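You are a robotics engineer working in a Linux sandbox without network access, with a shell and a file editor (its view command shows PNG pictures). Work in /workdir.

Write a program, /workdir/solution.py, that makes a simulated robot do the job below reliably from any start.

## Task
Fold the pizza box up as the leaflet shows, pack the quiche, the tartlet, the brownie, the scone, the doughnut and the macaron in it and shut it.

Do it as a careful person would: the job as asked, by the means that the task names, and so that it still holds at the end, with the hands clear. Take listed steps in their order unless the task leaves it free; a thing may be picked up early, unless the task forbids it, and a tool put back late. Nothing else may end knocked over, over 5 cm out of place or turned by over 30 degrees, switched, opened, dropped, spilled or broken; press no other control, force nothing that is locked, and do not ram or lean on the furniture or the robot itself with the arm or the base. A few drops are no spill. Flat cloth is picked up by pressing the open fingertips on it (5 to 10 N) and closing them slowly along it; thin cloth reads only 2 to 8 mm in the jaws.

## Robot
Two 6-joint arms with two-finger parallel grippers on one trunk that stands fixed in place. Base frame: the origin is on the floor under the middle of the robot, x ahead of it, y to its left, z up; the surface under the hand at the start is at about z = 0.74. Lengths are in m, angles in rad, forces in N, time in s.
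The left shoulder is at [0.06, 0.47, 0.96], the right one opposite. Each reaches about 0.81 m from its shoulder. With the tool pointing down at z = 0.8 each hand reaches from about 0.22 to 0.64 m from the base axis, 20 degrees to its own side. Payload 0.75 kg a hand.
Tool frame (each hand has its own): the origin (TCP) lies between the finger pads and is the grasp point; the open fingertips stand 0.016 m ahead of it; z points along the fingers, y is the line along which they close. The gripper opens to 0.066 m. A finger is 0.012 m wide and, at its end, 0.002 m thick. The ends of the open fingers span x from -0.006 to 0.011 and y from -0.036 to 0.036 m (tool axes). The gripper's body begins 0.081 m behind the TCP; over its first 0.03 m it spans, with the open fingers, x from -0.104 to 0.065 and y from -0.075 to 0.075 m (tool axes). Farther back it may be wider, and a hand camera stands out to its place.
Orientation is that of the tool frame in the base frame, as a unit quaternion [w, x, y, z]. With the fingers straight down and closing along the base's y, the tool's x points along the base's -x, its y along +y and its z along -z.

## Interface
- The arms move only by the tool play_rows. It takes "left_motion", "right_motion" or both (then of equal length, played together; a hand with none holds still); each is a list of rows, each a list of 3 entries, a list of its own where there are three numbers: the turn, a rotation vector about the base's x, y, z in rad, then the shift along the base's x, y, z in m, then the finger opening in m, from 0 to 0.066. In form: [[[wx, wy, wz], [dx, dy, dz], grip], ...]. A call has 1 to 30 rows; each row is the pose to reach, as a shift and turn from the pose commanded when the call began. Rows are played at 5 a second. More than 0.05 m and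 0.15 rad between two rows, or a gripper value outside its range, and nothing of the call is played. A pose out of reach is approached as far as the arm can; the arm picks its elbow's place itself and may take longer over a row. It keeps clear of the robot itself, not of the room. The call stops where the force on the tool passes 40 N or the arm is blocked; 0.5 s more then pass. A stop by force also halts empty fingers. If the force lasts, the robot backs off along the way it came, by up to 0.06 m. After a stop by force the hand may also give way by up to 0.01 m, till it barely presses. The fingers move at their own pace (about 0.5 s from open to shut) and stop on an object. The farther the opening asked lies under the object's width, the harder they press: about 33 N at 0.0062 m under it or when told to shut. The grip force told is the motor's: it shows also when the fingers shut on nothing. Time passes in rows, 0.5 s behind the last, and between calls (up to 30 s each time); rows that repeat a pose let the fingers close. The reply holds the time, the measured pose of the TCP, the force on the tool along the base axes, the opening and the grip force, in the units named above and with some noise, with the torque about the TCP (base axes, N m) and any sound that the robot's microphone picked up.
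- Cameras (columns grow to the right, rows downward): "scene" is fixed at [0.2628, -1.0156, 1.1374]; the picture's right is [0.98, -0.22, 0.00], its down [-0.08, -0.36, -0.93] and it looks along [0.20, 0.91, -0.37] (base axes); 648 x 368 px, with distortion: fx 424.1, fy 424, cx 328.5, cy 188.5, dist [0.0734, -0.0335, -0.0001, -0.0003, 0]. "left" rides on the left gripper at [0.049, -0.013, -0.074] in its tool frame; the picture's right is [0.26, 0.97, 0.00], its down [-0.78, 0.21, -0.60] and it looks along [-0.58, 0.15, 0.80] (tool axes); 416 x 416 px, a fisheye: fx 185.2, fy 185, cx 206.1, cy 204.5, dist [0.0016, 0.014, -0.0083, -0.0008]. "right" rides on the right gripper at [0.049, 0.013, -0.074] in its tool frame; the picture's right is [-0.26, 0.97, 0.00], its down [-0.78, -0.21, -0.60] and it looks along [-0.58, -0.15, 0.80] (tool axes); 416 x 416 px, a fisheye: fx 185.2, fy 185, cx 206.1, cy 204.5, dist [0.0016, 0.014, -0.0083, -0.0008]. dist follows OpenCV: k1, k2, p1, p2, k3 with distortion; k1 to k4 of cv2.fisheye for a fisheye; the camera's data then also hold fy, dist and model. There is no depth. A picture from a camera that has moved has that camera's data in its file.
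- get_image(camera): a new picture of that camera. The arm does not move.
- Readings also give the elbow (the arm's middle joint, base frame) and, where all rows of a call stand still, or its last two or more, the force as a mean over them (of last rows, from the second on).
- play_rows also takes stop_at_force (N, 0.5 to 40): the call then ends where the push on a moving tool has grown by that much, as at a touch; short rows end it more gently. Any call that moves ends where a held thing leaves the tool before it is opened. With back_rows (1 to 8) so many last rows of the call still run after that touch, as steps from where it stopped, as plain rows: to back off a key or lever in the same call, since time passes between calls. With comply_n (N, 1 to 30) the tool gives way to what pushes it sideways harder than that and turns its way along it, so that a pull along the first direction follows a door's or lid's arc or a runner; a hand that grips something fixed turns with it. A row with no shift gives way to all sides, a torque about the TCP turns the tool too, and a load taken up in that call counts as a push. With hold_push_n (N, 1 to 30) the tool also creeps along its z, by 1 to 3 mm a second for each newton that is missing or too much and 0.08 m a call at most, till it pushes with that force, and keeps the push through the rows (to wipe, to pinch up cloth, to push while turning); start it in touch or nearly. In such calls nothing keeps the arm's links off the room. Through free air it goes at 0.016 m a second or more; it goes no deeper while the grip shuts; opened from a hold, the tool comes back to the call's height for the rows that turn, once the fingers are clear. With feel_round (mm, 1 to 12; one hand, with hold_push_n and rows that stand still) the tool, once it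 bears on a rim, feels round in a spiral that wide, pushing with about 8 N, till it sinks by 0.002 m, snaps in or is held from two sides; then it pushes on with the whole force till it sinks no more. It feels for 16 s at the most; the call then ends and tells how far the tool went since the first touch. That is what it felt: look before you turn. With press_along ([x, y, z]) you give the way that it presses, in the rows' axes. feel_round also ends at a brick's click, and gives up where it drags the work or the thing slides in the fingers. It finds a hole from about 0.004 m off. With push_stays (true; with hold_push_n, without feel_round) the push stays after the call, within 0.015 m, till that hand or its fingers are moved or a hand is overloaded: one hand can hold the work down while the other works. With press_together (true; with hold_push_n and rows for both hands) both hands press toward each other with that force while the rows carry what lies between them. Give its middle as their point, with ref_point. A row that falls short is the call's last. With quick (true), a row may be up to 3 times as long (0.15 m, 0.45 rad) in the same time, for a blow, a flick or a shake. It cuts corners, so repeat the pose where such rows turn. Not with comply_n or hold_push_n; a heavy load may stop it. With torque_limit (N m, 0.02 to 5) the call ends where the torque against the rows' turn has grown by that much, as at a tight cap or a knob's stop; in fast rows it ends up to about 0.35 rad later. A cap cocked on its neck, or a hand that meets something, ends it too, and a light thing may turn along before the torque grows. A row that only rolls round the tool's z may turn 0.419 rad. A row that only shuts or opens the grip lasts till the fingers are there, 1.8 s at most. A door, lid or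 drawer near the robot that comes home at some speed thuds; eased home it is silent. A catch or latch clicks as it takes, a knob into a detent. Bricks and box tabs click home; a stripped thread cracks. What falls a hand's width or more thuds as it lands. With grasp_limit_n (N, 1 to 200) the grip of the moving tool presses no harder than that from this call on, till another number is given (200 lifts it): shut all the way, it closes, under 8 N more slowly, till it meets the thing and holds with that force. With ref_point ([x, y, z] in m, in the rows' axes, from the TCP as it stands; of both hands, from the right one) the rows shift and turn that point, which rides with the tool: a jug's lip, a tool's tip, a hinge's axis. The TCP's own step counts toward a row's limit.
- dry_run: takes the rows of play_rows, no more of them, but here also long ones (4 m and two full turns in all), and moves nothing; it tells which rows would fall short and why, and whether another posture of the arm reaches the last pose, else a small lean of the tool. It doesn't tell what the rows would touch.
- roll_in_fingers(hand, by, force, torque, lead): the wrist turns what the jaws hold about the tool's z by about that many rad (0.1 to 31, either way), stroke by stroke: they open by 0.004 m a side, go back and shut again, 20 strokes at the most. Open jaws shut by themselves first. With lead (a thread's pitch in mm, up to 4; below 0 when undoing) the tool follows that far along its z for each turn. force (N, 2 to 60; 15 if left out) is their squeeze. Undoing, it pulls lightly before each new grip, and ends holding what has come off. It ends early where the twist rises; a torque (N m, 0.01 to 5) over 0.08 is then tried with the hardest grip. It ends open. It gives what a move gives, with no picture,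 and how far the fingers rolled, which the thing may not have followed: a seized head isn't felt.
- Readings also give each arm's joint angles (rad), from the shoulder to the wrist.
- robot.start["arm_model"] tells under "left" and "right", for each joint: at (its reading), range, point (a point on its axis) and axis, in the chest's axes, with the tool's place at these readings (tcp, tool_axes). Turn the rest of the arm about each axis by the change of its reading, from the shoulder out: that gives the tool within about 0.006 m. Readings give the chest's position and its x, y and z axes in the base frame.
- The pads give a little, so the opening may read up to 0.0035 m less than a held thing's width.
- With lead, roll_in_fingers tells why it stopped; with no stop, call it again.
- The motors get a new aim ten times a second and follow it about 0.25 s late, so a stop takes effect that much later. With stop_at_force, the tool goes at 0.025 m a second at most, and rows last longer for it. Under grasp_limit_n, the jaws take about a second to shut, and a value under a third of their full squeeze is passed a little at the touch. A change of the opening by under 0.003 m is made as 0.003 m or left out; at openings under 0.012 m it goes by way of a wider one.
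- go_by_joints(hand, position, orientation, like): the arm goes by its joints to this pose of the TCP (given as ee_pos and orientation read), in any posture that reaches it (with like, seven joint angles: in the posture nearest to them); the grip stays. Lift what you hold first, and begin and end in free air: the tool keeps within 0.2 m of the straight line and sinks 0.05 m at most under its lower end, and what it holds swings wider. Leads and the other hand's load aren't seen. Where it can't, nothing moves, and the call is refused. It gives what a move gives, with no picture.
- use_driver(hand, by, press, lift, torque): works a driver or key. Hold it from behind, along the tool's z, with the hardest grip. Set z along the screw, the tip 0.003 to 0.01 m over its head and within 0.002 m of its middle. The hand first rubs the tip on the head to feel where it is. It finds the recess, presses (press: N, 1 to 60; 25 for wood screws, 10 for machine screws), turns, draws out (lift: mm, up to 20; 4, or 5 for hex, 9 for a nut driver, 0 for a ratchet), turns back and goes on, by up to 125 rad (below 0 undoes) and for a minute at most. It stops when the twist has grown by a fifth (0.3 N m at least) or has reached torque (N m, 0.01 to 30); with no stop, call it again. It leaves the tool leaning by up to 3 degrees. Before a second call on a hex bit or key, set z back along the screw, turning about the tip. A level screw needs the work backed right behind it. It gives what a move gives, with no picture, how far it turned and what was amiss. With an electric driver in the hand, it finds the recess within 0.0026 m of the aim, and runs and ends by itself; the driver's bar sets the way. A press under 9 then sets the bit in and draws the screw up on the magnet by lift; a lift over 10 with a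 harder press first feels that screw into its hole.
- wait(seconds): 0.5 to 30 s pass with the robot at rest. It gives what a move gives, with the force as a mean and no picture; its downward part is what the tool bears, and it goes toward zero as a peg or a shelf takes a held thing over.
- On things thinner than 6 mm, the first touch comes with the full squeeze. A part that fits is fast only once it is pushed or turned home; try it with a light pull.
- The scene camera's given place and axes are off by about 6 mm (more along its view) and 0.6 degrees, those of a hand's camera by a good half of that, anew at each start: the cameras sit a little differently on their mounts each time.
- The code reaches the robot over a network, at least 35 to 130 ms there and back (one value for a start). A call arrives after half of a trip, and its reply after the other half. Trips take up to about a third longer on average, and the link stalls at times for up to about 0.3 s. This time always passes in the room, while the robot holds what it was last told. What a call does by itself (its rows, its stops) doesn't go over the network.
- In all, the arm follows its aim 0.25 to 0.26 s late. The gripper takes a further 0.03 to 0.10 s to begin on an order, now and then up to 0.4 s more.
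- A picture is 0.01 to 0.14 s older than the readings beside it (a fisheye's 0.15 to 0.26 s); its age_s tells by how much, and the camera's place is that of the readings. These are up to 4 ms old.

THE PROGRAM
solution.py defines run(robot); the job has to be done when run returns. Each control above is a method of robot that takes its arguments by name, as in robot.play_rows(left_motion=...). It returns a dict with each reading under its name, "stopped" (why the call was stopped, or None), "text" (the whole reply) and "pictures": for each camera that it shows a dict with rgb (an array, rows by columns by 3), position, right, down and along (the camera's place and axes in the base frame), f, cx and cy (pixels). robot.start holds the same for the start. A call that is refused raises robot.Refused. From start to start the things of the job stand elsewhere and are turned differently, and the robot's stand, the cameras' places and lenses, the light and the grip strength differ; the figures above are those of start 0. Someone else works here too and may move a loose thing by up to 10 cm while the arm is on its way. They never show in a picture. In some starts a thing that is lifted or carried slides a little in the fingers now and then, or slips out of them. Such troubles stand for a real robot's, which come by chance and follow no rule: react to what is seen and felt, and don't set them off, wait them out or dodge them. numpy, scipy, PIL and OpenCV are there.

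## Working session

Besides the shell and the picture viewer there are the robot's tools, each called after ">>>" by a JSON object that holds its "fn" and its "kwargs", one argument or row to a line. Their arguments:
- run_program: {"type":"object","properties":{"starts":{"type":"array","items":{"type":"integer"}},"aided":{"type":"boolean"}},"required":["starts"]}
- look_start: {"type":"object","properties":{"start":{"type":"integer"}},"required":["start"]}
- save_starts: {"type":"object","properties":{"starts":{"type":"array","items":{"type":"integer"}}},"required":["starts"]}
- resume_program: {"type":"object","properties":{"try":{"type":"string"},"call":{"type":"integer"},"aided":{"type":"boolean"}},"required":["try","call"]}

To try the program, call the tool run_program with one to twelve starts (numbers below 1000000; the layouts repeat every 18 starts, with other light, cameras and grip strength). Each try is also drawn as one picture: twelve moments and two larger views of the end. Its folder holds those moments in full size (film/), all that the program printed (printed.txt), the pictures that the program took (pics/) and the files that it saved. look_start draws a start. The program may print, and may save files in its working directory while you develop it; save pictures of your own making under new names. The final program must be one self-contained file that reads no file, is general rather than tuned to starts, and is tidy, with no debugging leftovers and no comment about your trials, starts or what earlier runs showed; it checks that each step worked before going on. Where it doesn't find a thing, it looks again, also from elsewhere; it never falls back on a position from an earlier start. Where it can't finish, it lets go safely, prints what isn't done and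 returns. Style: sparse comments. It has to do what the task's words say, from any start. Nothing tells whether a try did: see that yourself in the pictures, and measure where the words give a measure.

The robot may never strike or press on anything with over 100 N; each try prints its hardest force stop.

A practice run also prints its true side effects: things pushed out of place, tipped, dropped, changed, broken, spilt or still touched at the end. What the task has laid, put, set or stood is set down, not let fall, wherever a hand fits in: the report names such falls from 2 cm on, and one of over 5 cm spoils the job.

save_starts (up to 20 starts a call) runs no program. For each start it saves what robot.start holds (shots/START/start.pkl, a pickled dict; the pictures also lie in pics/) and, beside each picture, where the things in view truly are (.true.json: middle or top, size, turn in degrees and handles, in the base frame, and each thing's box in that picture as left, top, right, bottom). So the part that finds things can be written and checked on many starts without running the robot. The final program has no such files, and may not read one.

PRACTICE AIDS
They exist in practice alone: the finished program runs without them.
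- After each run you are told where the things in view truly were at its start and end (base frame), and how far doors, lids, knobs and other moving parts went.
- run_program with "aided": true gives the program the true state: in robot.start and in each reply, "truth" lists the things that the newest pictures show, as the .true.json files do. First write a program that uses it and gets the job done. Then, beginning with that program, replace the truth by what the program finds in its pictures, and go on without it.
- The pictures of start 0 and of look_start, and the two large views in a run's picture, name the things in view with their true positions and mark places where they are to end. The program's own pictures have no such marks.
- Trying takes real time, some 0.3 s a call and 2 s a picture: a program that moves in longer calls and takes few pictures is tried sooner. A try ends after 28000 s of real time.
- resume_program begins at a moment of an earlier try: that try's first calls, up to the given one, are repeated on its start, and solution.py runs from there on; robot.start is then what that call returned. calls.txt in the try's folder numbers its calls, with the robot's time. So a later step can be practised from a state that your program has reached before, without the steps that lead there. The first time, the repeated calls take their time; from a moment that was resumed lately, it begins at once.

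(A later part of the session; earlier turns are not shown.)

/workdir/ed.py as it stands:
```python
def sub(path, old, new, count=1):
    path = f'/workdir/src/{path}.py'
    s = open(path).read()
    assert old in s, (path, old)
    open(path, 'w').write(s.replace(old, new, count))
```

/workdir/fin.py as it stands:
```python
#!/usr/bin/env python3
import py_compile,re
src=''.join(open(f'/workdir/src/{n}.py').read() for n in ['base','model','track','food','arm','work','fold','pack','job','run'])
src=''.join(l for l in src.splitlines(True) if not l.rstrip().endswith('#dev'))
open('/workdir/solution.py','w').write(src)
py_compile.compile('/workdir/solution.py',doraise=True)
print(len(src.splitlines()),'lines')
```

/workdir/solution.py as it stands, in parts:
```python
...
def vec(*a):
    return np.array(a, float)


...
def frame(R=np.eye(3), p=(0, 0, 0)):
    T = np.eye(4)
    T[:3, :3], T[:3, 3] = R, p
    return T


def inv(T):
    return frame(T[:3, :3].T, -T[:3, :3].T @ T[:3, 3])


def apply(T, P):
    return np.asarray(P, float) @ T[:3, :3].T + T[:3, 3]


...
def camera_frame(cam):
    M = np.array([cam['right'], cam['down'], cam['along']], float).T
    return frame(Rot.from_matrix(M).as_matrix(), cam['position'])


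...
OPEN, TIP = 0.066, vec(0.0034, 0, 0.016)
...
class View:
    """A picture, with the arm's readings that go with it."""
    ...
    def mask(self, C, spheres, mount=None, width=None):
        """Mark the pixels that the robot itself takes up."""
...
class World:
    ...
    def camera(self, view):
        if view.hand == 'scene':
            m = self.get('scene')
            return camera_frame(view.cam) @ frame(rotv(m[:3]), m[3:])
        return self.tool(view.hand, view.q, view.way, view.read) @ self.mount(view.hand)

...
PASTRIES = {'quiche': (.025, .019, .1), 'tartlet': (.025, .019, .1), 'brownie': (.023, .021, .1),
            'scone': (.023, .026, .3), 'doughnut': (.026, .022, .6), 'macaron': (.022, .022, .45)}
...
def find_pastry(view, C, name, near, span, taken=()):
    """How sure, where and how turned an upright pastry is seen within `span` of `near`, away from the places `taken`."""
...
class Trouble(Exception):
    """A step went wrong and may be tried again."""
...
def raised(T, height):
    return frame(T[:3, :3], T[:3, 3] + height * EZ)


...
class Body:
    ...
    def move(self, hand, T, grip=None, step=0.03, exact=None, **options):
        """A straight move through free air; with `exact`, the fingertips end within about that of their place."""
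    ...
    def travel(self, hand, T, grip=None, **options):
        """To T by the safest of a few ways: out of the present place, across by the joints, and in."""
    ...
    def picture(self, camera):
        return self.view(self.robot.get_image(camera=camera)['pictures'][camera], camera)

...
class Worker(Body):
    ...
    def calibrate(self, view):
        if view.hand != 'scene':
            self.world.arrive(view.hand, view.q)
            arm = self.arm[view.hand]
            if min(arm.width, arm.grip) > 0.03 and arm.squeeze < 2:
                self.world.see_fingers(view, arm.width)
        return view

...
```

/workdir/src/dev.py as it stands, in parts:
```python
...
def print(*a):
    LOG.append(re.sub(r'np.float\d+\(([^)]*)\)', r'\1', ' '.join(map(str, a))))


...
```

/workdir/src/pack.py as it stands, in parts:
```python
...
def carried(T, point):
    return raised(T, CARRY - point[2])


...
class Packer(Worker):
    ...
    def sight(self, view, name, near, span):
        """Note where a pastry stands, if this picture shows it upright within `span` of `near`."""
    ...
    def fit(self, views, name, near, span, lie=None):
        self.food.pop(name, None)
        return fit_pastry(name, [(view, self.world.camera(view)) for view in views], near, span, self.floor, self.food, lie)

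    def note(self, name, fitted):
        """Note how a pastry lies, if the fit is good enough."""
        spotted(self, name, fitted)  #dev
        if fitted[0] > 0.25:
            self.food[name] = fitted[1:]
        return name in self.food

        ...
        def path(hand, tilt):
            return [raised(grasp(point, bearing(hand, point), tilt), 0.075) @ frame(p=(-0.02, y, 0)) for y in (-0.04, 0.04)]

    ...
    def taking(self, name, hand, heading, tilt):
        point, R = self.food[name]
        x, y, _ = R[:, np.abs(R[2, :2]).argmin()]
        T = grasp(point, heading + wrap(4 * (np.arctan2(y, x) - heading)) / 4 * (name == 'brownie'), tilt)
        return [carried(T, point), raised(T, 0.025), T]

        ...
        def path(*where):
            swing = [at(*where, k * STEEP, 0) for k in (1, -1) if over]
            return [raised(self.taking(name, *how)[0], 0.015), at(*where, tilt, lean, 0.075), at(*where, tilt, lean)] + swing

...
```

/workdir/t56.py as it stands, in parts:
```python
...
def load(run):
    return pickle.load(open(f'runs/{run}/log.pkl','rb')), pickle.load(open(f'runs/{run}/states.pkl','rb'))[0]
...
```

View /workdir/v/a.png

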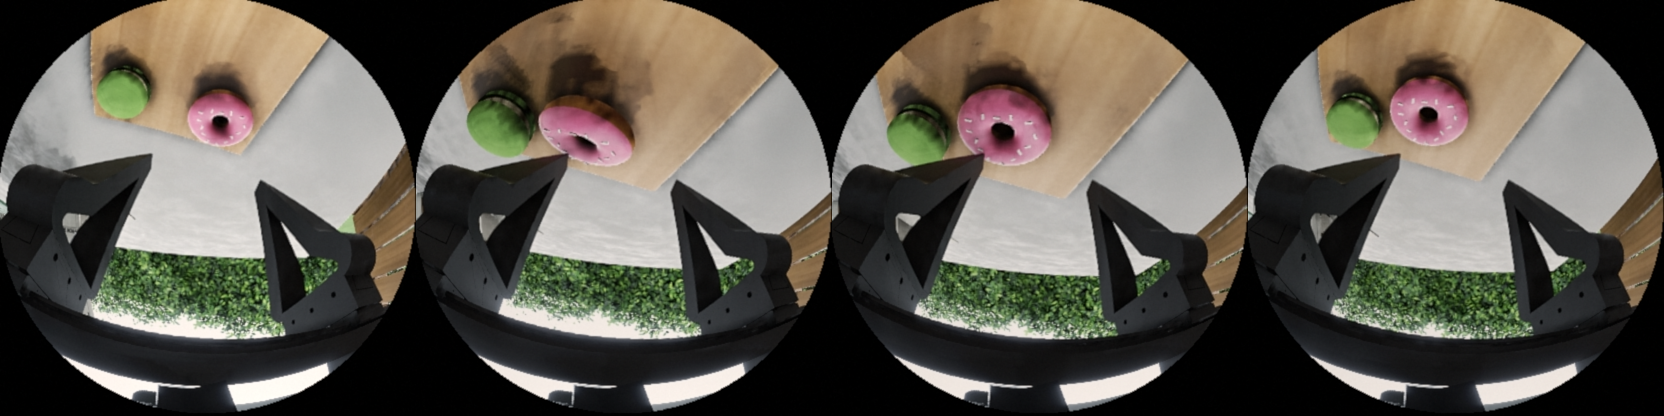

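```bash
cd /workdir; cp src/pack.py src/pack_v12.py; python3 - <<'E'
import sys; sys.path.insert(0,'/workdir')
from ed import sub
sub('pack', "        return [carried(T, point), raised(T, 0.025), T]\n", "        return [carried(T, point), raised(T, 0.03), T]\n")
sub('pack', '''        hand = how[0]
        self.travel(hand, self.taking(name, *how)[0], OPEN)
        for within, settled in ((0.025, 0), (0.012, 0.006), (0.012, 0)):
            (point, R), view = self.food[name], self.calibrate(self.picture(hand))
            fallen = name in self.fallen
            seen = self.note(name, self.fit([view], name, point, 0.008, R)) if fallen else self.sight(view, name, point, 0.0)
            if not seen or np.linalg.norm(self.food[name][0] - point) > within:
                raise Trouble('it has moved')
            above, _, T = self.taking(name, *how)
            self.move(hand, above)
            if np.linalg.norm(self.food[name][0] - point) < settled:
                break
''', '''        hand, above, fallen = how[0], self.taking(name, *how)[0], name in self.fallen
        self.travel(hand, above, OPEN)
        # The last look is from just over its top, so that no fingertip lands on a pastry that has been shifted.
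        for within, low in ((0.025, False), (0.012, True), (0.012, True)):
            (point, R), view = self.food[name], self.calibrate(self.picture(hand))
            seen = self.note(name, self.fit([view], name, point, 0.008, R)) if fallen else self.sight(view, name, point, 0.0)
            if not seen or np.linalg.norm(self.food[name][0] - point) > within:
                self.move(hand, above)
                raise Trouble('it has moved')
            above, over, T = self.taking(name, *how)
            self.move(hand, over if low and not fallen else above, step=0.015)
''')
E
./fin.py; python3 chk2.py | grep -v "unused arg"; awk 'length>130' solution.py; cp solution.py sol_157.py
sed -n '/^class View/,/def project/p' solution.py | head -50; sed -n '/    def picture/,/^$/p;/^def lay/,/^$/p;/^def camera_frame/,/^$/p' solution.py; cat runs/156_start185/pics/785_left.json | head -c 700
```

```text
2409 lines
[]
class View:
    """A picture, with the arm's readings that go with it."""

    def __init__(self, cam, hand, q=None, way=None, read=None):
        self.cam, self.hand, self.q, self.way, self.read = cam, hand, q, way, read
        rgb = cam['rgb'].astype(np.float32)
        self.rgb = rgb
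        bright = rgb.mean(2)
        grey = (bright > 0.5 * np.percentile(bright, 90)) & (rgb.max(2) < 250)
        grey &= np.abs(np.log((rgb[..., 0] + 1) / (rgb[..., 2] + 1))) < 0.27
        grey &= np.abs(np.log((2 * rgb[..., 1] + 1) / (rgb[..., 0] + rgb[..., 2] + 1))) < 0.08
        white = np.median(rgb[grey] / bright[grey, None], 0) if grey.sum() > 300 else np.ones(3)
        self.rgb = rgb = cv2.GaussianBlur(rgb / white.astype(np.float32), (0, 0), 0.7)
        self.brown = rgb[..., 0] - rgb[..., 2]
        self.bright = rgb.mean(2)
        self.chroma = self.brown / (rgb[..., 0] + rgb[..., 2] + 12)
        self.robot = np.zeros(self.bright.shape, np.uint8)

    def mask(self, C, spheres, mount=None, width=None):
        """Mark the pixels that the robot itself takes up."""
        h, w = self.robot.shape
        y, x = np.indices((h, w))
        sight = rays(self.cam, np.c_[x[2::4, 2::4].ravel(), y[2::4, 2::4].ravel()]) @ C[:3, :3].T
        to = spheres[:, :3] - C[:3, 3]
        hit = (sight @ to.T > np.sqrt(((to**2).sum(1) - (spheres[:, 3] + 0.008)**2).clip(1e-6))).any(1)
        self.robot = cv2.resize(hit.reshape(x[2::4, 2::4].shape).astype(np.uint8), (w, h), interpolation=cv2.INTER_NEAREST)
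        if mount is not None:
            blade = [(x0 + dx * t, dy, .016 - t) for t in np.linspace(0, .06, 7)
                     for x0, dx in ((.0083, .2), (-.0015, -.35)) for dy in (-.09 * t * (dx < 0), .002 + .45 * t)]
            knuckle = list(product((.0235, -.02), (.015, .031), (-.043, -.065)))
            for s, part in product((-1, 1), (blade, knuckle)):
                points = (part + width / 2 * EY) * (1, s, 1)
                cv2.fillConvexPoly(self.robot, cv2.convexHull(self.project(mount, points).round().astype(np.int32)), 1)
            self.robot[(y > 0.62 * h) & (self.bright < 105) & (self.chroma < 0.075)] = 1
            self.robot = cv2.dilate(self.robot, np.ones((9, 9)))
            self.robot[np.hypot(x - self.cam['cx'], y - self.cam['cy']) > 195] = 1
        self.robot[[0, -1]] = self.robot[:, [0, -1]] = 1
        return self

    def clear(self, uv):
        h, w = self.robot.shape
        inside = (uv > 0).all(-1) & (uv[..., 0] < w - 1) & (uv[..., 1] < h - 1)
        return inside & (sample(self.robot, uv, 0) == 0)

    def project(self, C, points):
def camera_frame(cam):
    M = np.array([cam['right'], cam['down'], cam['along']], float).T
    return frame(Rot.from_matrix(M).as_matrix(), cam['position'])

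def lay(view, C, image, grid, z):
    """An image laid on a level plane, and which of its cells are in sight."""
    points = np.c_[grid.reshape(-1, 2), np.full(grid[..., 0].size, z)]
    uv = view.project(C, points).reshape(grid.shape)
    ahead = (points - C[:3, 3]) @ C[:3, 2] > 0.3 * np.linalg.norm(points - C[:3, 3], axis=1)
    return sample(image, uv), view.clear(uv) & ahead.reshape(grid.shape[:2])

    def picture(self, camera):
        return self.view(self.robot.get_image(camera=camera)['pictures'][camera], camera)

{"position": [0.5048, 0.2445, 0.8279], "right": [0.3313, 0.9434, -0.0139], "down": [0.5187, -0.1697, 0.838], "along": [0.7882, -0.2849, -0.5456], "f": 185.2, "cx": 206.1, "cy": 204.5, "fy": 185.0, "dist": [0.0016, 0.014, -0.0083, -0.0008], "model": "fisheye", "age_s": 0.211}
```

```bash
cd /workdir; grep -n "\.mask(" -B6 solution.py | cut -d- -f2- | head -24; cat > t60.py <<'E'
import glob,os,json,numpy as np,sys
from PIL import Image
from multiprocessing import Pool
import sol_157 as S
M=S.frame(S.Rot.from_matrix(np.array([[0.26,0.97,0],[-0.78,0.21,-0.6],[-0.58,0.15,0.8]]).T).as_matrix(),[0.049,-0.013,-0.074])
def view(p,w):
    cam=json.load(open(p[:-4]+'.json')); cam['rgb']=np.array(Image.open(p).convert('RGB'))
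    C=S.camera_frame(cam)
    return S.View(cam,'left').mask(C,np.array([[0,0,-5,0.01]]),M,w),C
def one(d):
    calls=[l.split() for l in open(d+'/calls.txt')]
    gi=[int(c[0]) for c in calls if c[3]=='get_image']
    pics=sorted((p for p in glob.glob(d+'/pics/*.png') if not os.path.basename(p).startswith('000_')),key=lambda p:int(os.path.basename(p).split('_')[0]))
    held=[pics[i+1] for i in range(1,len(gi)-2) if gi[i]-gi[i-1]==2 and gi[i]>550 and pics[i].endswith('left.png') and pics[i-1].endswith('left.png') and 5<=gi[i+1]-gi[i]<=7 and gi[i+2]-gi[i+1]==4]
    out=[]
    if len(held)!=6: return d[-3:],len(held)
    for name,p in zip(S.PASTRIES,held):
        v,C=view(p,2*S.PASTRIES[name][0])
        near=S.apply(C@S.inv(M),S.vec(0.003,0,0.011))-0.0115*S.EZ
        sc,pt,R=S.find_pastry(v,C,name,near,0.0)
        sc,pt,R=S.find_pastry(v,C,name,pt,0.0)
        out.append(f'{name[:3]} {sc:.2f} {np.linalg.norm(pt-near)*1e3:2.0f}')
    return d[-3:],out
if __name__=='__main__':
    v,C=view('runs/156_start185/pics/785_left.png',0.066)
    print(S.find_pastry(v,C,'doughnut',S.vec(0.58,0.217,0.75),0.0)[:2],S.find_pastry(v,C,'doughnut',S.vec(0.548,0.205,0.75),0.0)[:2])
    with Pool(6) as P:
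        for r in P.map(one,sorted(glob.glob('runs/15[45]_start*'))): print(r)
E
timeout 100 python3 t60.py
```

```text
    def picture(self, camera):
        return self.view(self.robot.get_image(camera=camera)['pictures'][camera], camera)

    def view(self, cam, camera):
        spheres = np.vstack([whole_arm(h, a.pose, a.width) for h, a in self.arm.items() if h != camera])
        if camera == 'scene':
1186:            return View(cam, camera).mask(camera_frame(cam), spheres)
        arm, mount = self.arm[camera], self.world.mount(camera)
1188:        return View(cam, camera, arm.q, arm.way, arm.read).mask(arm.pose @ mount, spheres, mount, arm.width)
(np.float32(0.36497983), array([0.54 , 0.219, 0.75 ])) (np.float32(0.65465367), array([0.5365, 0.225 , 0.75  ]))
('170', ['qui 0.89 12', 'tar 0.67  7', 'bro 0.95 15', 'sco 1.00 17', 'dou 0.93  3', 'mac 1.00  4'])
('171', ['qui 0.94 14', 'tar 0.66  9', 'bro 0.93  3', 'sco 0.93  3', 'dou 0.94  5', 'mac 1.00  7'])
('172', ['qui 0.91 12', 'tar 0.62  7', 'bro 0.97 28', 'sco 0.97  4', 'dou 0.96  8', 'mac 1.00  8'])
('173', ['qui 0.98  2', 'tar 0.64 10', 'bro 1.00 16', 'sco 1.00 16', 'dou 0.96  6', 'mac 1.00  4'])
('174', ['qui 0.96 12', 'tar 0.71  9', 'bro 0.96  1', 'sco 0.98  5', 'dou 0.93  1', 'mac 1.00  4'])
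('175', ['qui 0.99 15', 'tar 0.58 15', 'bro 0.99  4', 'sco 0.99 11', 'dou 0.95  1', 'mac 0.97  4'])
('176', ['qui 0.98  5', 'tar 0.74 13', 'bro 0.93 10', 'sco 0.87 14', 'dou 0.90  4', 'mac 1.00  1'])
('177', ['qui 1.00 10', 'tar 0.75  4', 'bro 0.94  5', 'sco 0.92  8', 'dou 0.93  3', 'mac 0.99 12'])
('178', ['qui 0.72 50', 'tar 0.61  8', 'bro 0.96  9', 'sco 0.95  9', 'dou 0.91 17', 'mac 1.00 16'])
('179', ['qui 0.93  6', 'tar 0.72  4', 'bro 0.93  7', 'sco 1.00 16', 'dou 0.90  1', 'mac 1.00  4'])
('180', ['qui 0.93 14', 'tar 0.67 15', 'bro 0.93  6', 'sco 0.79  8', 'dou 0.89  4', 'mac 0.91  7'])
('181', ['qui 0.92  7', 'tar 0.53  9', 'bro 0.94  7', 'sco 0.99  9', 'dou 0.99  8', 'mac 1.00  4'])
('182', 7)
('183', ['qui 0.95 10', 'tar 0.69 10', 'bro 0.97  1', 'sco 0.94  7', 'dou 0.91  4', 'mac 1.00 19'])
('184', ['qui 0.94  5', 'tar 0.65  4', 'bro 0.97 11', 'sco 0.96 11', 'dou 0.94  8', 'mac 1.00 11'])
('185', ['qui 0.85 12', 'tar 0.67  6', 'bro 0.97  7', 'sco 0.87  5', 'dou 0.73  7', 'mac 0.90  7'])
('186', ['qui 0.99  5', 'tar 0.78  4', 'bro 0.98  2', 'sco 0.87 11', 'dou 0.83 14', 'mac 0.98  3'])
('187', ['qui 1.00 18', 'tar 0.75 10', 'bro 0.92 16', 'sco 0.93  4', 'dou 0.94  5', 'mac 1.00  7'])
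```

```bash
cd /workdir; cp src/pack_v12.py src/pack.py; python3 - <<'E'
import sys; sys.path.insert(0,'/workdir')
from ed import sub
sub('pack', "        return [carried(T, point), raised(T, 0.025), T]\n", "        return [carried(T, point), raised(T, 0.03), T]\n")
sub('pack', '''    @contextmanager
    def holding(self, name, how):
''', '''    def close_in(self, hand, name, above, over):
        """Go down to just over a pastry, and up again if it isn't seen in its place from there."""
        self.move(hand, over, step=0.015)
        point, view = self.food[name][0], self.picture(hand)
        score, seen, _ = find_pastry(view, self.world.camera(view), name, point, 0.0)
        if score > 0.5 and np.linalg.norm(seen - point) < 0.01:
            return True
        self.move(hand, above)
        return False

    @contextmanager
    def holding(self, name, how):
''')
sub('pack', "        for within, settled in ((0.025, 0), (0.012, 0.006), (0.012, 0)):\n", "        for look, within in enumerate((0.025, 0.012, 0.012)):\n")
sub('pack', '''            above, _, T = self.taking(name, *how)
            self.move(hand, above)
            if np.linalg.norm(self.food[name][0] - point) < settled:
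                break
''', '''            above, over, T = self.taking(name, *how)
            self.move(hand, above)
            if look == 1 and not fallen and self.close_in(hand, name, above, over):
                break
''')
E
./fin.py; python3 chk2.py | grep -v "unused arg"; awk 'length>130' solution.py; cp solution.py sol_157.py; diff sol_154.py solution.py
```

```text
2420 lines
[]
1847c1847
<         return [carried(T, point), raised(T, 0.025), T]
---
>         return [carried(T, point), raised(T, 0.03), T]
1871a1872,1881
>     def close_in(self, hand, name, above, over):
>         """Go down to just over a pastry, and up again if it isn't seen in its place from there."""
>         self.move(hand, over, step=0.015)
>         point, view = self.food[name][0], self.picture(hand)
>         score, seen, _ = find_pastry(view, self.world.camera(view), name, point, 0.0)
>         if score > 0.5 and np.linalg.norm(seen - point) < 0.01:
>             return True
>         self.move(hand, above)
>         return False
> 
1877c1887
<         for within, settled in ((0.025, 0), (0.012, 0.006), (0.012, 0)):
---
>         for look, within in enumerate((0.025, 0.012, 0.012)):
1883c1893
<             above, _, T = self.taking(name, *how)
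---
>             above, over, T = self.taking(name, *how)
1885c1895
<             if np.linalg.norm(self.food[name][0] - point) < settled:
---
>             if look == 1 and not fallen and self.close_in(hand, name, above, over):
```

>>> {"fn": "run_program", "kwargs": {
  "starts": [185,188,189,190,191,192,193,194,195,196,197,198]
}}

```text
start 185: the program ran to its end; ended at 1311 s after 823 calls; force stops 0; side effects: none; picture: runs/157_start185/film.png
truly, at the start (base frame, m): pizza box middle [0.439, -0.247, 0.741], turned -169.0 degrees; quiche middle [0.44, 0.303, 0.759], turned -122.0 degrees; pizza box inside top [0.44, -0.249, 0.743], turned -169.0 degrees; tartlet middle [0.397, 0.233, 0.759], turned -122.0 degrees; brownie middle [0.51, 0.26, 0.76], turned -122.0 degrees; scone middle [0.467, 0.19, 0.763], turned -122.0 degrees; doughnut middle [0.58, 0.217, 0.761], turned -122.0 degrees; macaron middle [0.537, 0.147, 0.761], turned -122.0 degrees; pizza box right front ear middle [0.295, -0.146, 0.741], turned to -0.0 degrees (shut 90.0, open 0.0); pizza box wall top middle [0.409, -0.095, 0.741], turned to -0.0 degrees (shut 90.0, open 0.0); pizza box inner wall middle [0.404, -0.068, 0.741], turned to 0.0 degrees (shut 90.0, open 0.0); pizza box front wall middle [0.415, -0.123, 0.741], turned to -0.0 degrees (shut 90.0, open 0.0); pastry board middle [0.489, 0.225, 0.745], turned -122.0 degrees; pizza box right side middle [0.32, -0.271, 0.741], turned to 0.0 degrees (shut 90.0, open 0.0); pizza box left front ear middle [0.534, -0.098, 0.741], turned to -0.0 degrees (shut 90.0, open 0.0); pizza box left side middle [0.559, -0.224, 0.741], turned to 0.0 degrees (shut 90.0, open 0.0)
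truly, at the end (base frame, m): pizza box middle [0.358, -0.035, 0.741], turned -179.0 degrees; pizza box inside top [0.358, -0.037, 0.743], turned -179.0 degrees; pizza box back wall middle [0.359, -0.138, 0.767], turned to 87.6 degrees (shut 90.0, open 0.0); pastry board middle [0.489, 0.225, 0.745], turned -122.0 degrees; pizza box wall top middle [0.357, 0.063, 0.792], turned to 90.0 degrees (shut 90.0, open 0.0); pizza box right front ear middle [0.29, 0.062, 0.767], turned to 89.6 degrees (shut 90.0, open 0.0); pizza box lid middle [0.358, -0.042, 0.788], turned to 94.3 degrees (shut 90.0, open 0.0); pizza box right lid wing middle [0.268, -0.041, 0.768], turned to 94.8 degrees (shut 90.0, open 0.0); pizza box front wall middle [0.357, 0.066, 0.767], turned to 89.4 degrees (shut 90.0, open 0.0); pizza box right side middle [0.261, -0.036, 0.767], turned to 89.6 degrees (shut 90.0, open 0.0); pizza box inner wall middle [0.357, 0.059, 0.767], turned to 89.2 degrees (shut 90.0, open 0.0); pizza box left side middle [0.455, -0.034, 0.767], turned to 89.6 degrees (shut 90.0, open 0.0)
truly, parts that move: pizza box right front ear turns from 90 (shut) to 0 (open) degrees: -0 at the start, -7.2 to 172 on the way, 89.6 at the end; pizza box wall top turns from 90 (shut) to 0 (open) degrees: -0 at the start, -0.3 to 98.4 on the way, 90 at the end; pizza box inner wall turns from 90 (shut) to 0 (open) degrees: 0 at the start, 0 to 110.6 on the way, 89.2 at the end; pizza box front wall turns from 90 (shut) to 0 (open) degrees: -0 at the start, -1.1 to 91.2 on the way, 89.4 at the end; pizza box right side turns from 90 (shut) to 0 (open) degrees: 0 at the start, 0 to 138 on the way, 89.6 at the end; pizza box left front ear turns from 90 (shut) to 0 (open) degrees: -0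 at the start, -8.9 to 172 on the way, 89.6 at the end; pizza box left side turns from 90 (shut) to 0 (open) degrees: 0 at the start, 0 to 138.9 on the way, 89.6 at the end; pizza box back wall turns from 90 (shut) to 0 (open) degrees: -0 at the start, -2.5 to 90.5 on the way, 87.6 at the end
The box is folded, packed and shut.

start 188: the program ran to its end; ended at 1554 s after 1003 calls; force stops 0; side effects: none; picture: runs/157_start188/film.png
truly, at the start (base frame, m): pizza box middle [0.327, -0.091, 0.741], turned -168.0 degrees; quiche middle [0.392, 0.179, 0.759], turned -23.0 degrees; pizza box inside top [0.328, -0.093, 0.743], turned -168.0 degrees; tartlet middle [0.468, 0.147, 0.759], turned -23.0 degrees; brownie middle [0.424, 0.254, 0.76], turned -23.0 degrees; scone middle [0.5, 0.222, 0.763], turned -23.0 degrees; doughnut middle [0.456, 0.33, 0.761], turned -23.0 degrees; macaron middle [0.532, 0.298, 0.761], turned -23.0 degrees; pizza box left side middle [0.446, -0.067, 0.741], turned to 0.0 degrees (shut 90.0, open 0.0); pizza box front wall middle [0.302, 0.033, 0.741], turned to -0.0 degrees (shut 90.0, open 0.0); pizza box wall top middle [0.296, 0.061, 0.741], turned to -0.0 degrees (shut 90.0, open 0.0); pizza box right side middle [0.208, -0.116, 0.741], turned to 0.0 degrees (shut 90.0, open 0.0); pizza box back wall middle [0.353, -0.215, 0.741], turned to -0.0 degrees (shut 90.0, open 0.0); pizza box left front ear middle [0.421, 0.058, 0.741], turned to -0.0 degrees (shut 90.0, open 0.0); pizza box inner wall middle [0.29, 0.088, 0.741], turned to 0.0 degrees (shut 90.0, open 0.0); pizza box left back ear middle [0.472, -0.19, 0.741], turned to 0.0 degrees (shut 90.0, open 0.0)
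truly, at the end (base frame, m): pizza box middle [0.362, -0.042, 0.741], turned 179.0 degrees; pizza box inside top [0.362, -0.043, 0.743], turned 179.0 degrees; pizza box back wall middle [0.361, -0.144, 0.767], turned to 87.6 degrees (shut 90.0, open 0.0); pastry board middle [0.462, 0.238, 0.745], turned -23.0 degrees; pizza box wall top middle [0.363, 0.057, 0.791], turned to 90.7 degrees (shut 90.0, open 0.0); pizza box lid middle [0.362, -0.049, 0.788], turned to 94.3 degrees (shut 90.0, open 0.0); pizza box right lid wing middle [0.271, -0.045, 0.768], turned to 91.0 degrees (shut 90.0, open 0.0); pizza box front wall middle [0.363, 0.06, 0.767], turned to 89.4 degrees (shut 90.0, open 0.0); pizza box right side middle [0.266, -0.041, 0.767], turned to 89.6 degrees (shut 90.0, open 0.0); pizza box inner wall middle [0.363, 0.053, 0.767], turned to 88.5 degrees (shut 90.0, open 0.0); pizza box left side middle [0.459, -0.043, 0.767], turned to 89.6 degrees (shut 90.0, open 0.0)
truly, parts that move: pizza box left side turns from 90 (shut) to 0 (open) degrees: 0 at the start, 0 to 137 on the way, 89.6 at the end; pizza box front wall turns from 90 (shut) to 0 (open) degrees: -0 at the start, -0.4 to 91.3 on the way, 89.4 at the end; pizza box wall top turns from 90 (shut) to 0 (open) degrees: -0 at the start, -0.3 to 97.9 on the way, 90.7 at the end; pizza box right side turns from 90 (shut) to 0 (open) degrees: 0 at the start, 0 to 138 on the way, 89.6 at the end; pizza box back wall turns from 90 (shut) to 0 (open) degrees: -0 at the start, -2.8 to 90.5 on the way, 87.6 at the end; pizza box left front ear turns from 90 (shut) to 0 (open) degrees: -0 at the start, -5 to 172 on the way, 89.6 at the end; pizza box inner wall turns from 90 (shut) to 0 (open) degrees: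 0 at the start, 0 to 109.8 on the way, 88.5 at the end; pizza box left back ear turns from 90 (shut) to 0 (open) degrees: 0 at the start, -5 to 172 on the way, 89.4 at the end
folding the front ear-: row 5 (row 5: the arm would meet the other arm; short by 0.005 m and 0.017 rad)
folding the front ear-: row 5 (row 5: the arm would meet the other arm; short by 0.012 m and 0.017 rad)
folding the front ear-: row 1 (row 1: the arm would meet the other arm; short by 0.019 m and 0.017 rad)
folding the front ear-: row 5 (row 5: the arm would meet the other arm; short by 0.004 m and 0.0 rad)
folding the front ear-: row 5 (row 5: the arm would meet the other arm; short by 0.009 m and 0.017 rad)
folding the front ear-: row 5 (row 5: the arm would meet the other arm; short by 0.014 m and 0.017 rad)
packing the doughnut: it has moved
The box is folded, packed and shut.

start 189: the program ran to its end; ended at 1341 s after 831 calls; force stops 0; side effects: none; picture: runs/157_start189/film.png
truly, at the start (base frame, m): pizza box middle [0.45, -0.125, 0.741], turned -176.0 degrees; quiche middle [0.624, 0.323, 0.759], turned 153.0 degrees; pizza box inside top [0.45, -0.126, 0.743], turned -176.0 degrees; tartlet middle [0.551, 0.361, 0.759], turned 153.0 degrees; brownie middle [0.586, 0.25, 0.76], turned 153.0 degrees; scone middle [0.513, 0.288, 0.763], turned 153.0 degrees; doughnut middle [0.548, 0.177, 0.761], turned 153.0 degrees; macaron middle [0.476, 0.215, 0.761], turned 153.0 degrees; pizza box right front ear middle [0.319, -0.006, 0.741], turned to -0.0 degrees (shut 90.0, open 0.0); pizza box right side middle [0.328, -0.133, 0.741], turned to 0.0 degrees (shut 90.0, open 0.0); pizza box front wall middle [0.44, 0.002, 0.741], turned to -0.0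 degrees (shut 90.0, open 0.0); pizza box wall top middle [0.438, 0.03, 0.741], turned to -0.0 degrees (shut 90.0, open 0.0); pizza box inner wall middle [0.436, 0.058, 0.741], turned to 0.0 degrees (shut 90.0, open 0.0); pizza box right back ear middle [0.338, -0.259, 0.741], turned to 0.0 degrees (shut 90.0, open 0.0); pizza box left front ear middle [0.562, 0.011, 0.741], turned to -0.0 degrees (shut 90.0, open 0.0); pizza box back wall middle [0.459, -0.251, 0.741], turned to -0.0 degrees (shut 90.0, open 0.0)
truly, at the end (base frame, m): pizza box middle [0.368, -0.051, 0.741], turned 178.0 degrees; pizza box inside top [0.368, -0.053, 0.743], turned 178.0 degrees; pizza box back wall middle [0.365, -0.153, 0.767], turned to 87.6 degrees (shut 90.0, open 0.0); pizza box wall top middle [0.371, 0.048, 0.792], turned to 89.1 degrees (shut 90.0, open 0.0); pizza box lid middle [0.368, -0.058, 0.788], turned to 94.3 degrees (shut 90.0, open 0.0); pizza box right lid wing middle [0.277, -0.052, 0.768], turned to 94.1 degrees (shut 90.0, open 0.0); pizza box right side middle [0.271, -0.048, 0.767], turned to 89.6 degrees (shut 90.0, open 0.0); pizza box front wall middle [0.371, 0.051, 0.767], turned to 89.4 degrees (shut 90.0, open 0.0); pastry board middle [0.55, 0.269, 0.745], turned 153.0 degrees; pizza box inner wall middle [0.371, 0.044, 0.767], turned to 90.1 degrees (shut 90.0, open 0.0); pizza box left side middle [0.464, -0.054, 0.767], turned to 89.6 degrees (shut 90.0, open 0.0)
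truly, parts that move: pizza box right front ear turns from 90 (shut) to 0 (open) degrees: -0 at the start, -7.3 to 172 on the way, 89.6 at the end; pizza box right side turns from 90 (shut) to 0 (open) degrees: 0 at the start, 0 to 138.1 on the way, 89.6 at the end; pizza box front wall turns from 90 (shut) to 0 (open) degrees: -0 at the start, -0.3 to 91.3 on the way, 89.4 at the end; pizza box wall top turns from 90 (shut) to 0 (open) degrees: -0 at the start, -0.2 to 98.1 on the way, 89.1 at the end; pizza box inner wall turns from 90 (shut) to 0 (open) degrees: 0 at the start, 0 to 110.1 on the way, 90.1 at the end; pizza box right back ear turns from 90 (shut) to 0 (open) degrees: 0 at the start, -7.3 to 172 on the way, 89.5 at the end; pizza box left front ear turns from 90 (shut) to 0 (open) degrees: -0 at the start, -10.7 to 172 on the way, 89.6 at the end; pizza box back wall turns from 90 (shut) to 0 (open) degrees: -0 at the start, -1.9 to 90.5 on the way, 87.6 at the end
packing the quiche: it has moved
The box is folded, packed and shut.

start 190: the program ran to its end; ended at 1281 s after 771 calls; force stops 0; side effects: none; picture: runs/157_start190/film.png
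truly, at the start (base frame, m): pizza box middle [0.389, -0.093, 0.741], turned 155.0 degrees; quiche middle [0.563, 0.382, 0.759], turned -174.0 degrees; pizza box inside top [0.388, -0.095, 0.743], turned 155.0 degrees; tartlet middle [0.481, 0.373, 0.759], turned -174.0 degrees; brownie middle [0.571, 0.3, 0.76], turned -174.0 degrees; scone middle [0.489, 0.292, 0.763], turned -174.0 degrees; doughnut middle [0.58, 0.219, 0.761], turned -174.0 degrees; macaron middle [0.498, 0.21, 0.761], turned -174.0 degrees; pizza box right side middle [0.278, -0.042, 0.741], turned to 0.0 degrees (shut 90.0, open 0.0); pizza box right front ear middle [0.332, 0.074, 0.741], turned to -0.0 degrees (shut 90.0, open 0.0); pizza box front wall middle [0.442, 0.022, 0.741], turned to -0.0 degrees (shut 90.0, open 0.0); pizza box wall top middle [0.454, 0.048, 0.741], turned to -0.0 degrees (shut 90.0, open 0.0); pizza box inner wall middle [0.466, 0.073, 0.741], turned to 0.0 degrees (shut 90.0, open 0.0); pizza box right back ear middle [0.225, -0.157, 0.741], turned to 0.0 degrees (shut 90.0, open 0.0); pizza box left side middle [0.499, -0.144, 0.741], turned to 0.0 degrees (shut 90.0, open 0.0); pizza box left front ear middle [0.552, -0.029, 0.741], turned to -0.0 degrees (shut 90.0, open 0.0)
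truly, at the end (base frame, m): pizza box middle [0.373, -0.052, 0.741], turned 179.0 degrees; pizza box inside top [0.373, -0.053, 0.743], turned 179.0 degrees; pizza box back wall middle [0.372, -0.154, 0.767], turned to 87.6 degrees (shut 90.0, open 0.0); pastry board middle [0.53, 0.296, 0.745], turned -174.0 degrees; pizza box lid middle [0.373, -0.059, 0.788], turned to 94.4 degrees (shut 90.0, open 0.0); pizza box right lid wing middle [0.281, -0.055, 0.768], turned to 89.1 degrees (shut 90.0, open 0.0); pizza box right side middle [0.276, -0.05, 0.767], turned to 89.6 degrees (shut 90.0, open 0.0); pizza box wall top middle [0.375, 0.047, 0.792], turned to 90.4 degrees (shut 90.0, open 0.0); pizza box front wall middle [0.375, 0.05, 0.767], turned to 89.4 degrees (shut 90.0, open 0.0); pizza box inner wall middle [0.375, 0.043, 0.767], turned to 88.8 degrees (shut 90.0, open 0.0); pizza box lid flap middle [0.374, 0.039, 0.764], turned to 85.4 degrees (shut 90.0, open 0.0); pizza box left side middle [0.47, -0.053, 0.767], turned to 89.6 degrees (shut 90.0, open 0.0)
truly, parts that move: pizza box right side turns from 90 (shut) to 0 (open) degrees: 0 at the start, 0 to 136.7 on the way, 89.6 at the end; pizza box right front ear turns from 90 (shut) to 0 (open) degrees: -0 at the start, -4.4 to 170.3 on the way, 89.6 at the end; pizza box front wall turns from 90 (shut) to 0 (open) degrees: -0 at the start, -0.1 to 91.2 on the way, 89.4 at the end; pizza box wall top turns from 90 (shut) to 0 (open) degrees: -0 at the start, -0.3 to 97.2 on the way, 90.4 at the end; pizza box inner wall turns from 90 (shut) to 0 (open) degrees: 0 at the start, 0 to 110.7 on the way, 88.8 at the end; pizza box right back ear turns from 90 (shut) to 0 (open) degrees: 0 at the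 start, -4.4 to 170.9 on the way, 89.5 at the end; pizza box left side turns from 90 (shut) to 0 (open) degrees: 0 at the start, 0 to 138 on the way, 89.6 at the end; pizza box left front ear turns from 90 (shut) to 0 (open) degrees: -0 at the start, -7 to 172 on the way, 89.6 at the end
The box is folded, packed and shut.

start 191: the program ran to its end; ended at 1217 s after 746 calls; force stops 0; side effects: none; picture: runs/157_start191/film.png
truly, at the start (base frame, m): pizza box middle [0.386, -0.155, 0.741], turned 179.0 degrees; quiche middle [0.513, 0.328, 0.759], turned -131.0 degrees; pizza box inside top [0.386, -0.156, 0.743], turned 179.0 degrees; tartlet middle [0.459, 0.266, 0.759], turned -131.0 degrees; brownie middle [0.575, 0.274, 0.76], turned -131.0 degrees; scone middle [0.521, 0.212, 0.763], turned -131.0 degrees; doughnut middle [0.636, 0.22, 0.761], turned -131.0 degrees; macaron middle [0.582, 0.158, 0.761], turned -131.0 degrees; pizza box front wall middle [0.388, -0.028, 0.741], turned to -0.0 degrees (shut 90.0, open 0.0); pizza box wall top middle [0.388, 0.0, 0.741], turned to -0.0 degrees (shut 90.0, open 0.0); pizza box right front ear middle [0.266, -0.025, 0.741], turned to -0.0 degrees (shut 90.0, open 0.0); pizza box inner wall middle [0.389, 0.028, 0.741], turned to 0.0 degrees (shut 90.0, open 0.0); pizza box right side middle [0.264, -0.153, 0.741], turned to 0.0 degrees (shut 90.0, open 0.0); pastry board middle [0.548, 0.243, 0.745], turned -131.0 degrees; pizza box left front ear middle [0.509, -0.029, 0.741], turned to -0.0 degrees (shut 90.0, open 0.0); pizza box left side middle [0.507, -0.157, 0.741], turned to 0.0 degrees (shut 90.0, open 0.0)
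truly, at the end (base frame, m): pizza box middle [0.362, -0.042, 0.741], turned 179.0 degrees; pizza box inside top [0.362, -0.044, 0.743], turned 179.0 degrees; pizza box back wall middle [0.36, -0.145, 0.767], turned to 87.6 degrees (shut 90.0, open 0.0); pizza box wall top middle [0.364, 0.056, 0.792], turned to 90.2 degrees (shut 90.0, open 0.0); pizza box lid middle [0.362, -0.049, 0.788], turned to 94.3 degrees (shut 90.0, open 0.0); pizza box right lid wing middle [0.271, -0.045, 0.768], turned to 92.2 degrees (shut 90.0, open 0.0); pizza box front wall middle [0.364, 0.06, 0.767], turned to 89.5 degrees (shut 90.0, open 0.0); pizza box right side middle [0.266, -0.04, 0.767], turned to 89.6 degrees (shut 90.0, open 0.0); pizza box inner wall middle [0.364, 0.053, 0.767], turned to 89.6 degrees (shut 90.0, open 0.0); pizza box lid flap middle [0.364, 0.048, 0.764], turned to 84.7 degrees (shut 90.0, open 0.0); pastry board middle [0.548, 0.243, 0.745], turned -131.0 degrees; pizza box left side middle [0.459, -0.044, 0.767], turned to 89.6 degrees (shut 90.0, open 0.0)
truly, parts that move: pizza box front wall turns from 90 (shut) to 0 (open) degrees: -0 at the start, -0.1 to 91.1 on the way, 89.5 at the end; pizza box wall top turns from 90 (shut) to 0 (open) degrees: -0 at the start, -0.3 to 98.4 on the way, 90.2 at the end; pizza box right front ear turns from 90 (shut) to 0 (open) degrees: -0 at the start, -11.3 to 172 on the way, 89.6 at the end; pizza box inner wall turns from 90 (shut) to 0 (open) degrees: 0 at the start, 0 to 109.9 on the way, 89.6 at the end; pizza box right side turns from 90 (shut) to 0 (open) degrees: 0 at the start, 0 to 140 on the way, 89.6 at the end; pizza box left front ear turns from 90 (shut) to 0 (open) degrees: -0 at the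 start, -7.6 to 172 on the way, 89.6 at the end; pizza box left side turns from 90 (shut) to 0 (open) degrees: 0 at the start, 0 to 138.3 on the way, 89.6 at the end; pizza box back wall turns from 90 (shut) to 0 (open) degrees: -0 at the start, -2.1 to 90.5 on the way, 87.6 at the end
The box is folded, packed and shut.

start 192: the program ran to its end; ended at 1266 s after 800 calls; force stops 1, the hardest at 40 N; side effects: none; picture: runs/157_start192/film.png
truly, at the start (base frame, m): pizza box middle [0.498, -0.194, 0.741], turned -169.0 degrees; quiche middle [0.39, 0.165, 0.759], turned -34.0 degrees; pizza box inside top [0.499, -0.196, 0.743], turned -169.0 degrees; tartlet middle [0.459, 0.119, 0.759], turned -34.0 degrees; brownie middle [0.436, 0.233, 0.76], turned -34.0 degrees; scone middle [0.504, 0.188, 0.763], turned -34.0 degrees; doughnut middle [0.481, 0.301, 0.761], turned -34.0 degrees; macaron middle [0.549, 0.256, 0.761], turned -34.0 degrees; pizza box right front ear middle [0.354, -0.093, 0.741], turned to -0.0 degrees (shut 90.0, open 0.0); pastry board middle [0.47, 0.21, 0.745], turned -34.0 degrees; pizza box front wall middle [0.473, -0.07, 0.741], turned to -0.0 degrees (shut 90.0, open 0.0); pizza box wall top middle [0.467, -0.042, 0.741], turned to -0.0 degrees (shut 90.0, open 0.0); pizza box inner wall middle [0.462, -0.015, 0.741], turned to 0.0 degrees (shut 90.0, open 0.0); pizza box right side middle [0.379, -0.218, 0.741], turned to 0.0 degrees (shut 90.0, open 0.0); pizza box left front ear middle [0.592, -0.045, 0.741], turned to -0.0 degrees (shut 90.0, open 0.0); pizza box right back ear middle [0.404, -0.342, 0.741], turned to 0.0 degrees (shut 90.0, open 0.0)
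truly, at the end (base frame, m): pizza box middle [0.368, -0.054, 0.741], turned 180.0 degrees; pizza box inside top [0.368, -0.056, 0.743], turned 180.0 degrees; pizza box right back ear middle [0.299, -0.152, 0.767], turned to 89.5 degrees (shut 90.0, open 0.0); pizza box back wall middle [0.367, -0.156, 0.767], turned to 87.6 degrees (shut 90.0, open 0.0); pastry board middle [0.47, 0.21, 0.745], turned -34.0 degrees; pizza box lid middle [0.368, -0.061, 0.788], turned to 94.3 degrees (shut 90.0, open 0.0); pizza box right lid wing middle [0.277, -0.058, 0.768], turned to 92.1 degrees (shut 90.0, open 0.0); pizza box right side middle [0.271, -0.053, 0.767], turned to 89.6 degrees (shut 90.0, open 0.0); pizza box wall top middle [0.368, 0.045, 0.792], turned to 89.3 degrees (shut 90.0, open 0.0); pizza box front wall middle [0.368, 0.048, 0.767], turned to 89.4 degrees (shut 90.0, open 0.0); pizza box inner wall middle [0.368, 0.041, 0.767], turned to 89.9 degrees (shut 90.0, open 0.0); pizza box left side middle [0.465, -0.054, 0.767], turned to 89.6 degrees (shut 90.0, open 0.0)
truly, parts that move: pizza box right front ear turns from 90 (shut) to 0 (open) degrees: -0 at the start, -8.7 to 172 on the way, 89.6 at the end; pizza box front wall turns from 90 (shut) to 0 (open) degrees: -0 at the start, -0.3 to 91.1 on the way, 89.4 at the end; pizza box wall top turns from 90 (shut) to 0 (open) degrees: -0 at the start, -0.2 to 98.2 on the way, 89.3 at the end; pizza box inner wall turns from 90 (shut) to 0 (open) degrees: 0 at the start, 0 to 111.2 on the way, 89.9 at the end; pizza box right side turns from 90 (shut) to 0 (open) degrees: 0 at the start, 0 to 138.8 on the way, 89.6 at the end; pizza box left front ear turns from 90 (shut) to 0 (open) degrees: -0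 at the start, -13.8 to 172 on the way, 89.6 at the end; pizza box right back ear turns from 90 (shut) to 0 (open) degrees: 0 at the start, -8.7 to 172 on the way, 89.5 at the end; pizza box back wall turns from 90 (shut) to 0 (open) degrees: -0 at the start, -2.8 to 90.5 on the way, 87.6 at the end
folding the side-: stopped in row 2 (right hand): the force on the tool passed its limit at 40 N (the readings are from after the stop); the commanded pose is now the measured one
The box is folded, packed and shut.

start 193: the program ran to its end; ended at 1409 s after 899 calls; force stops 2, the hardest at 48 N; side effects: none; picture: runs/157_start193/film.png
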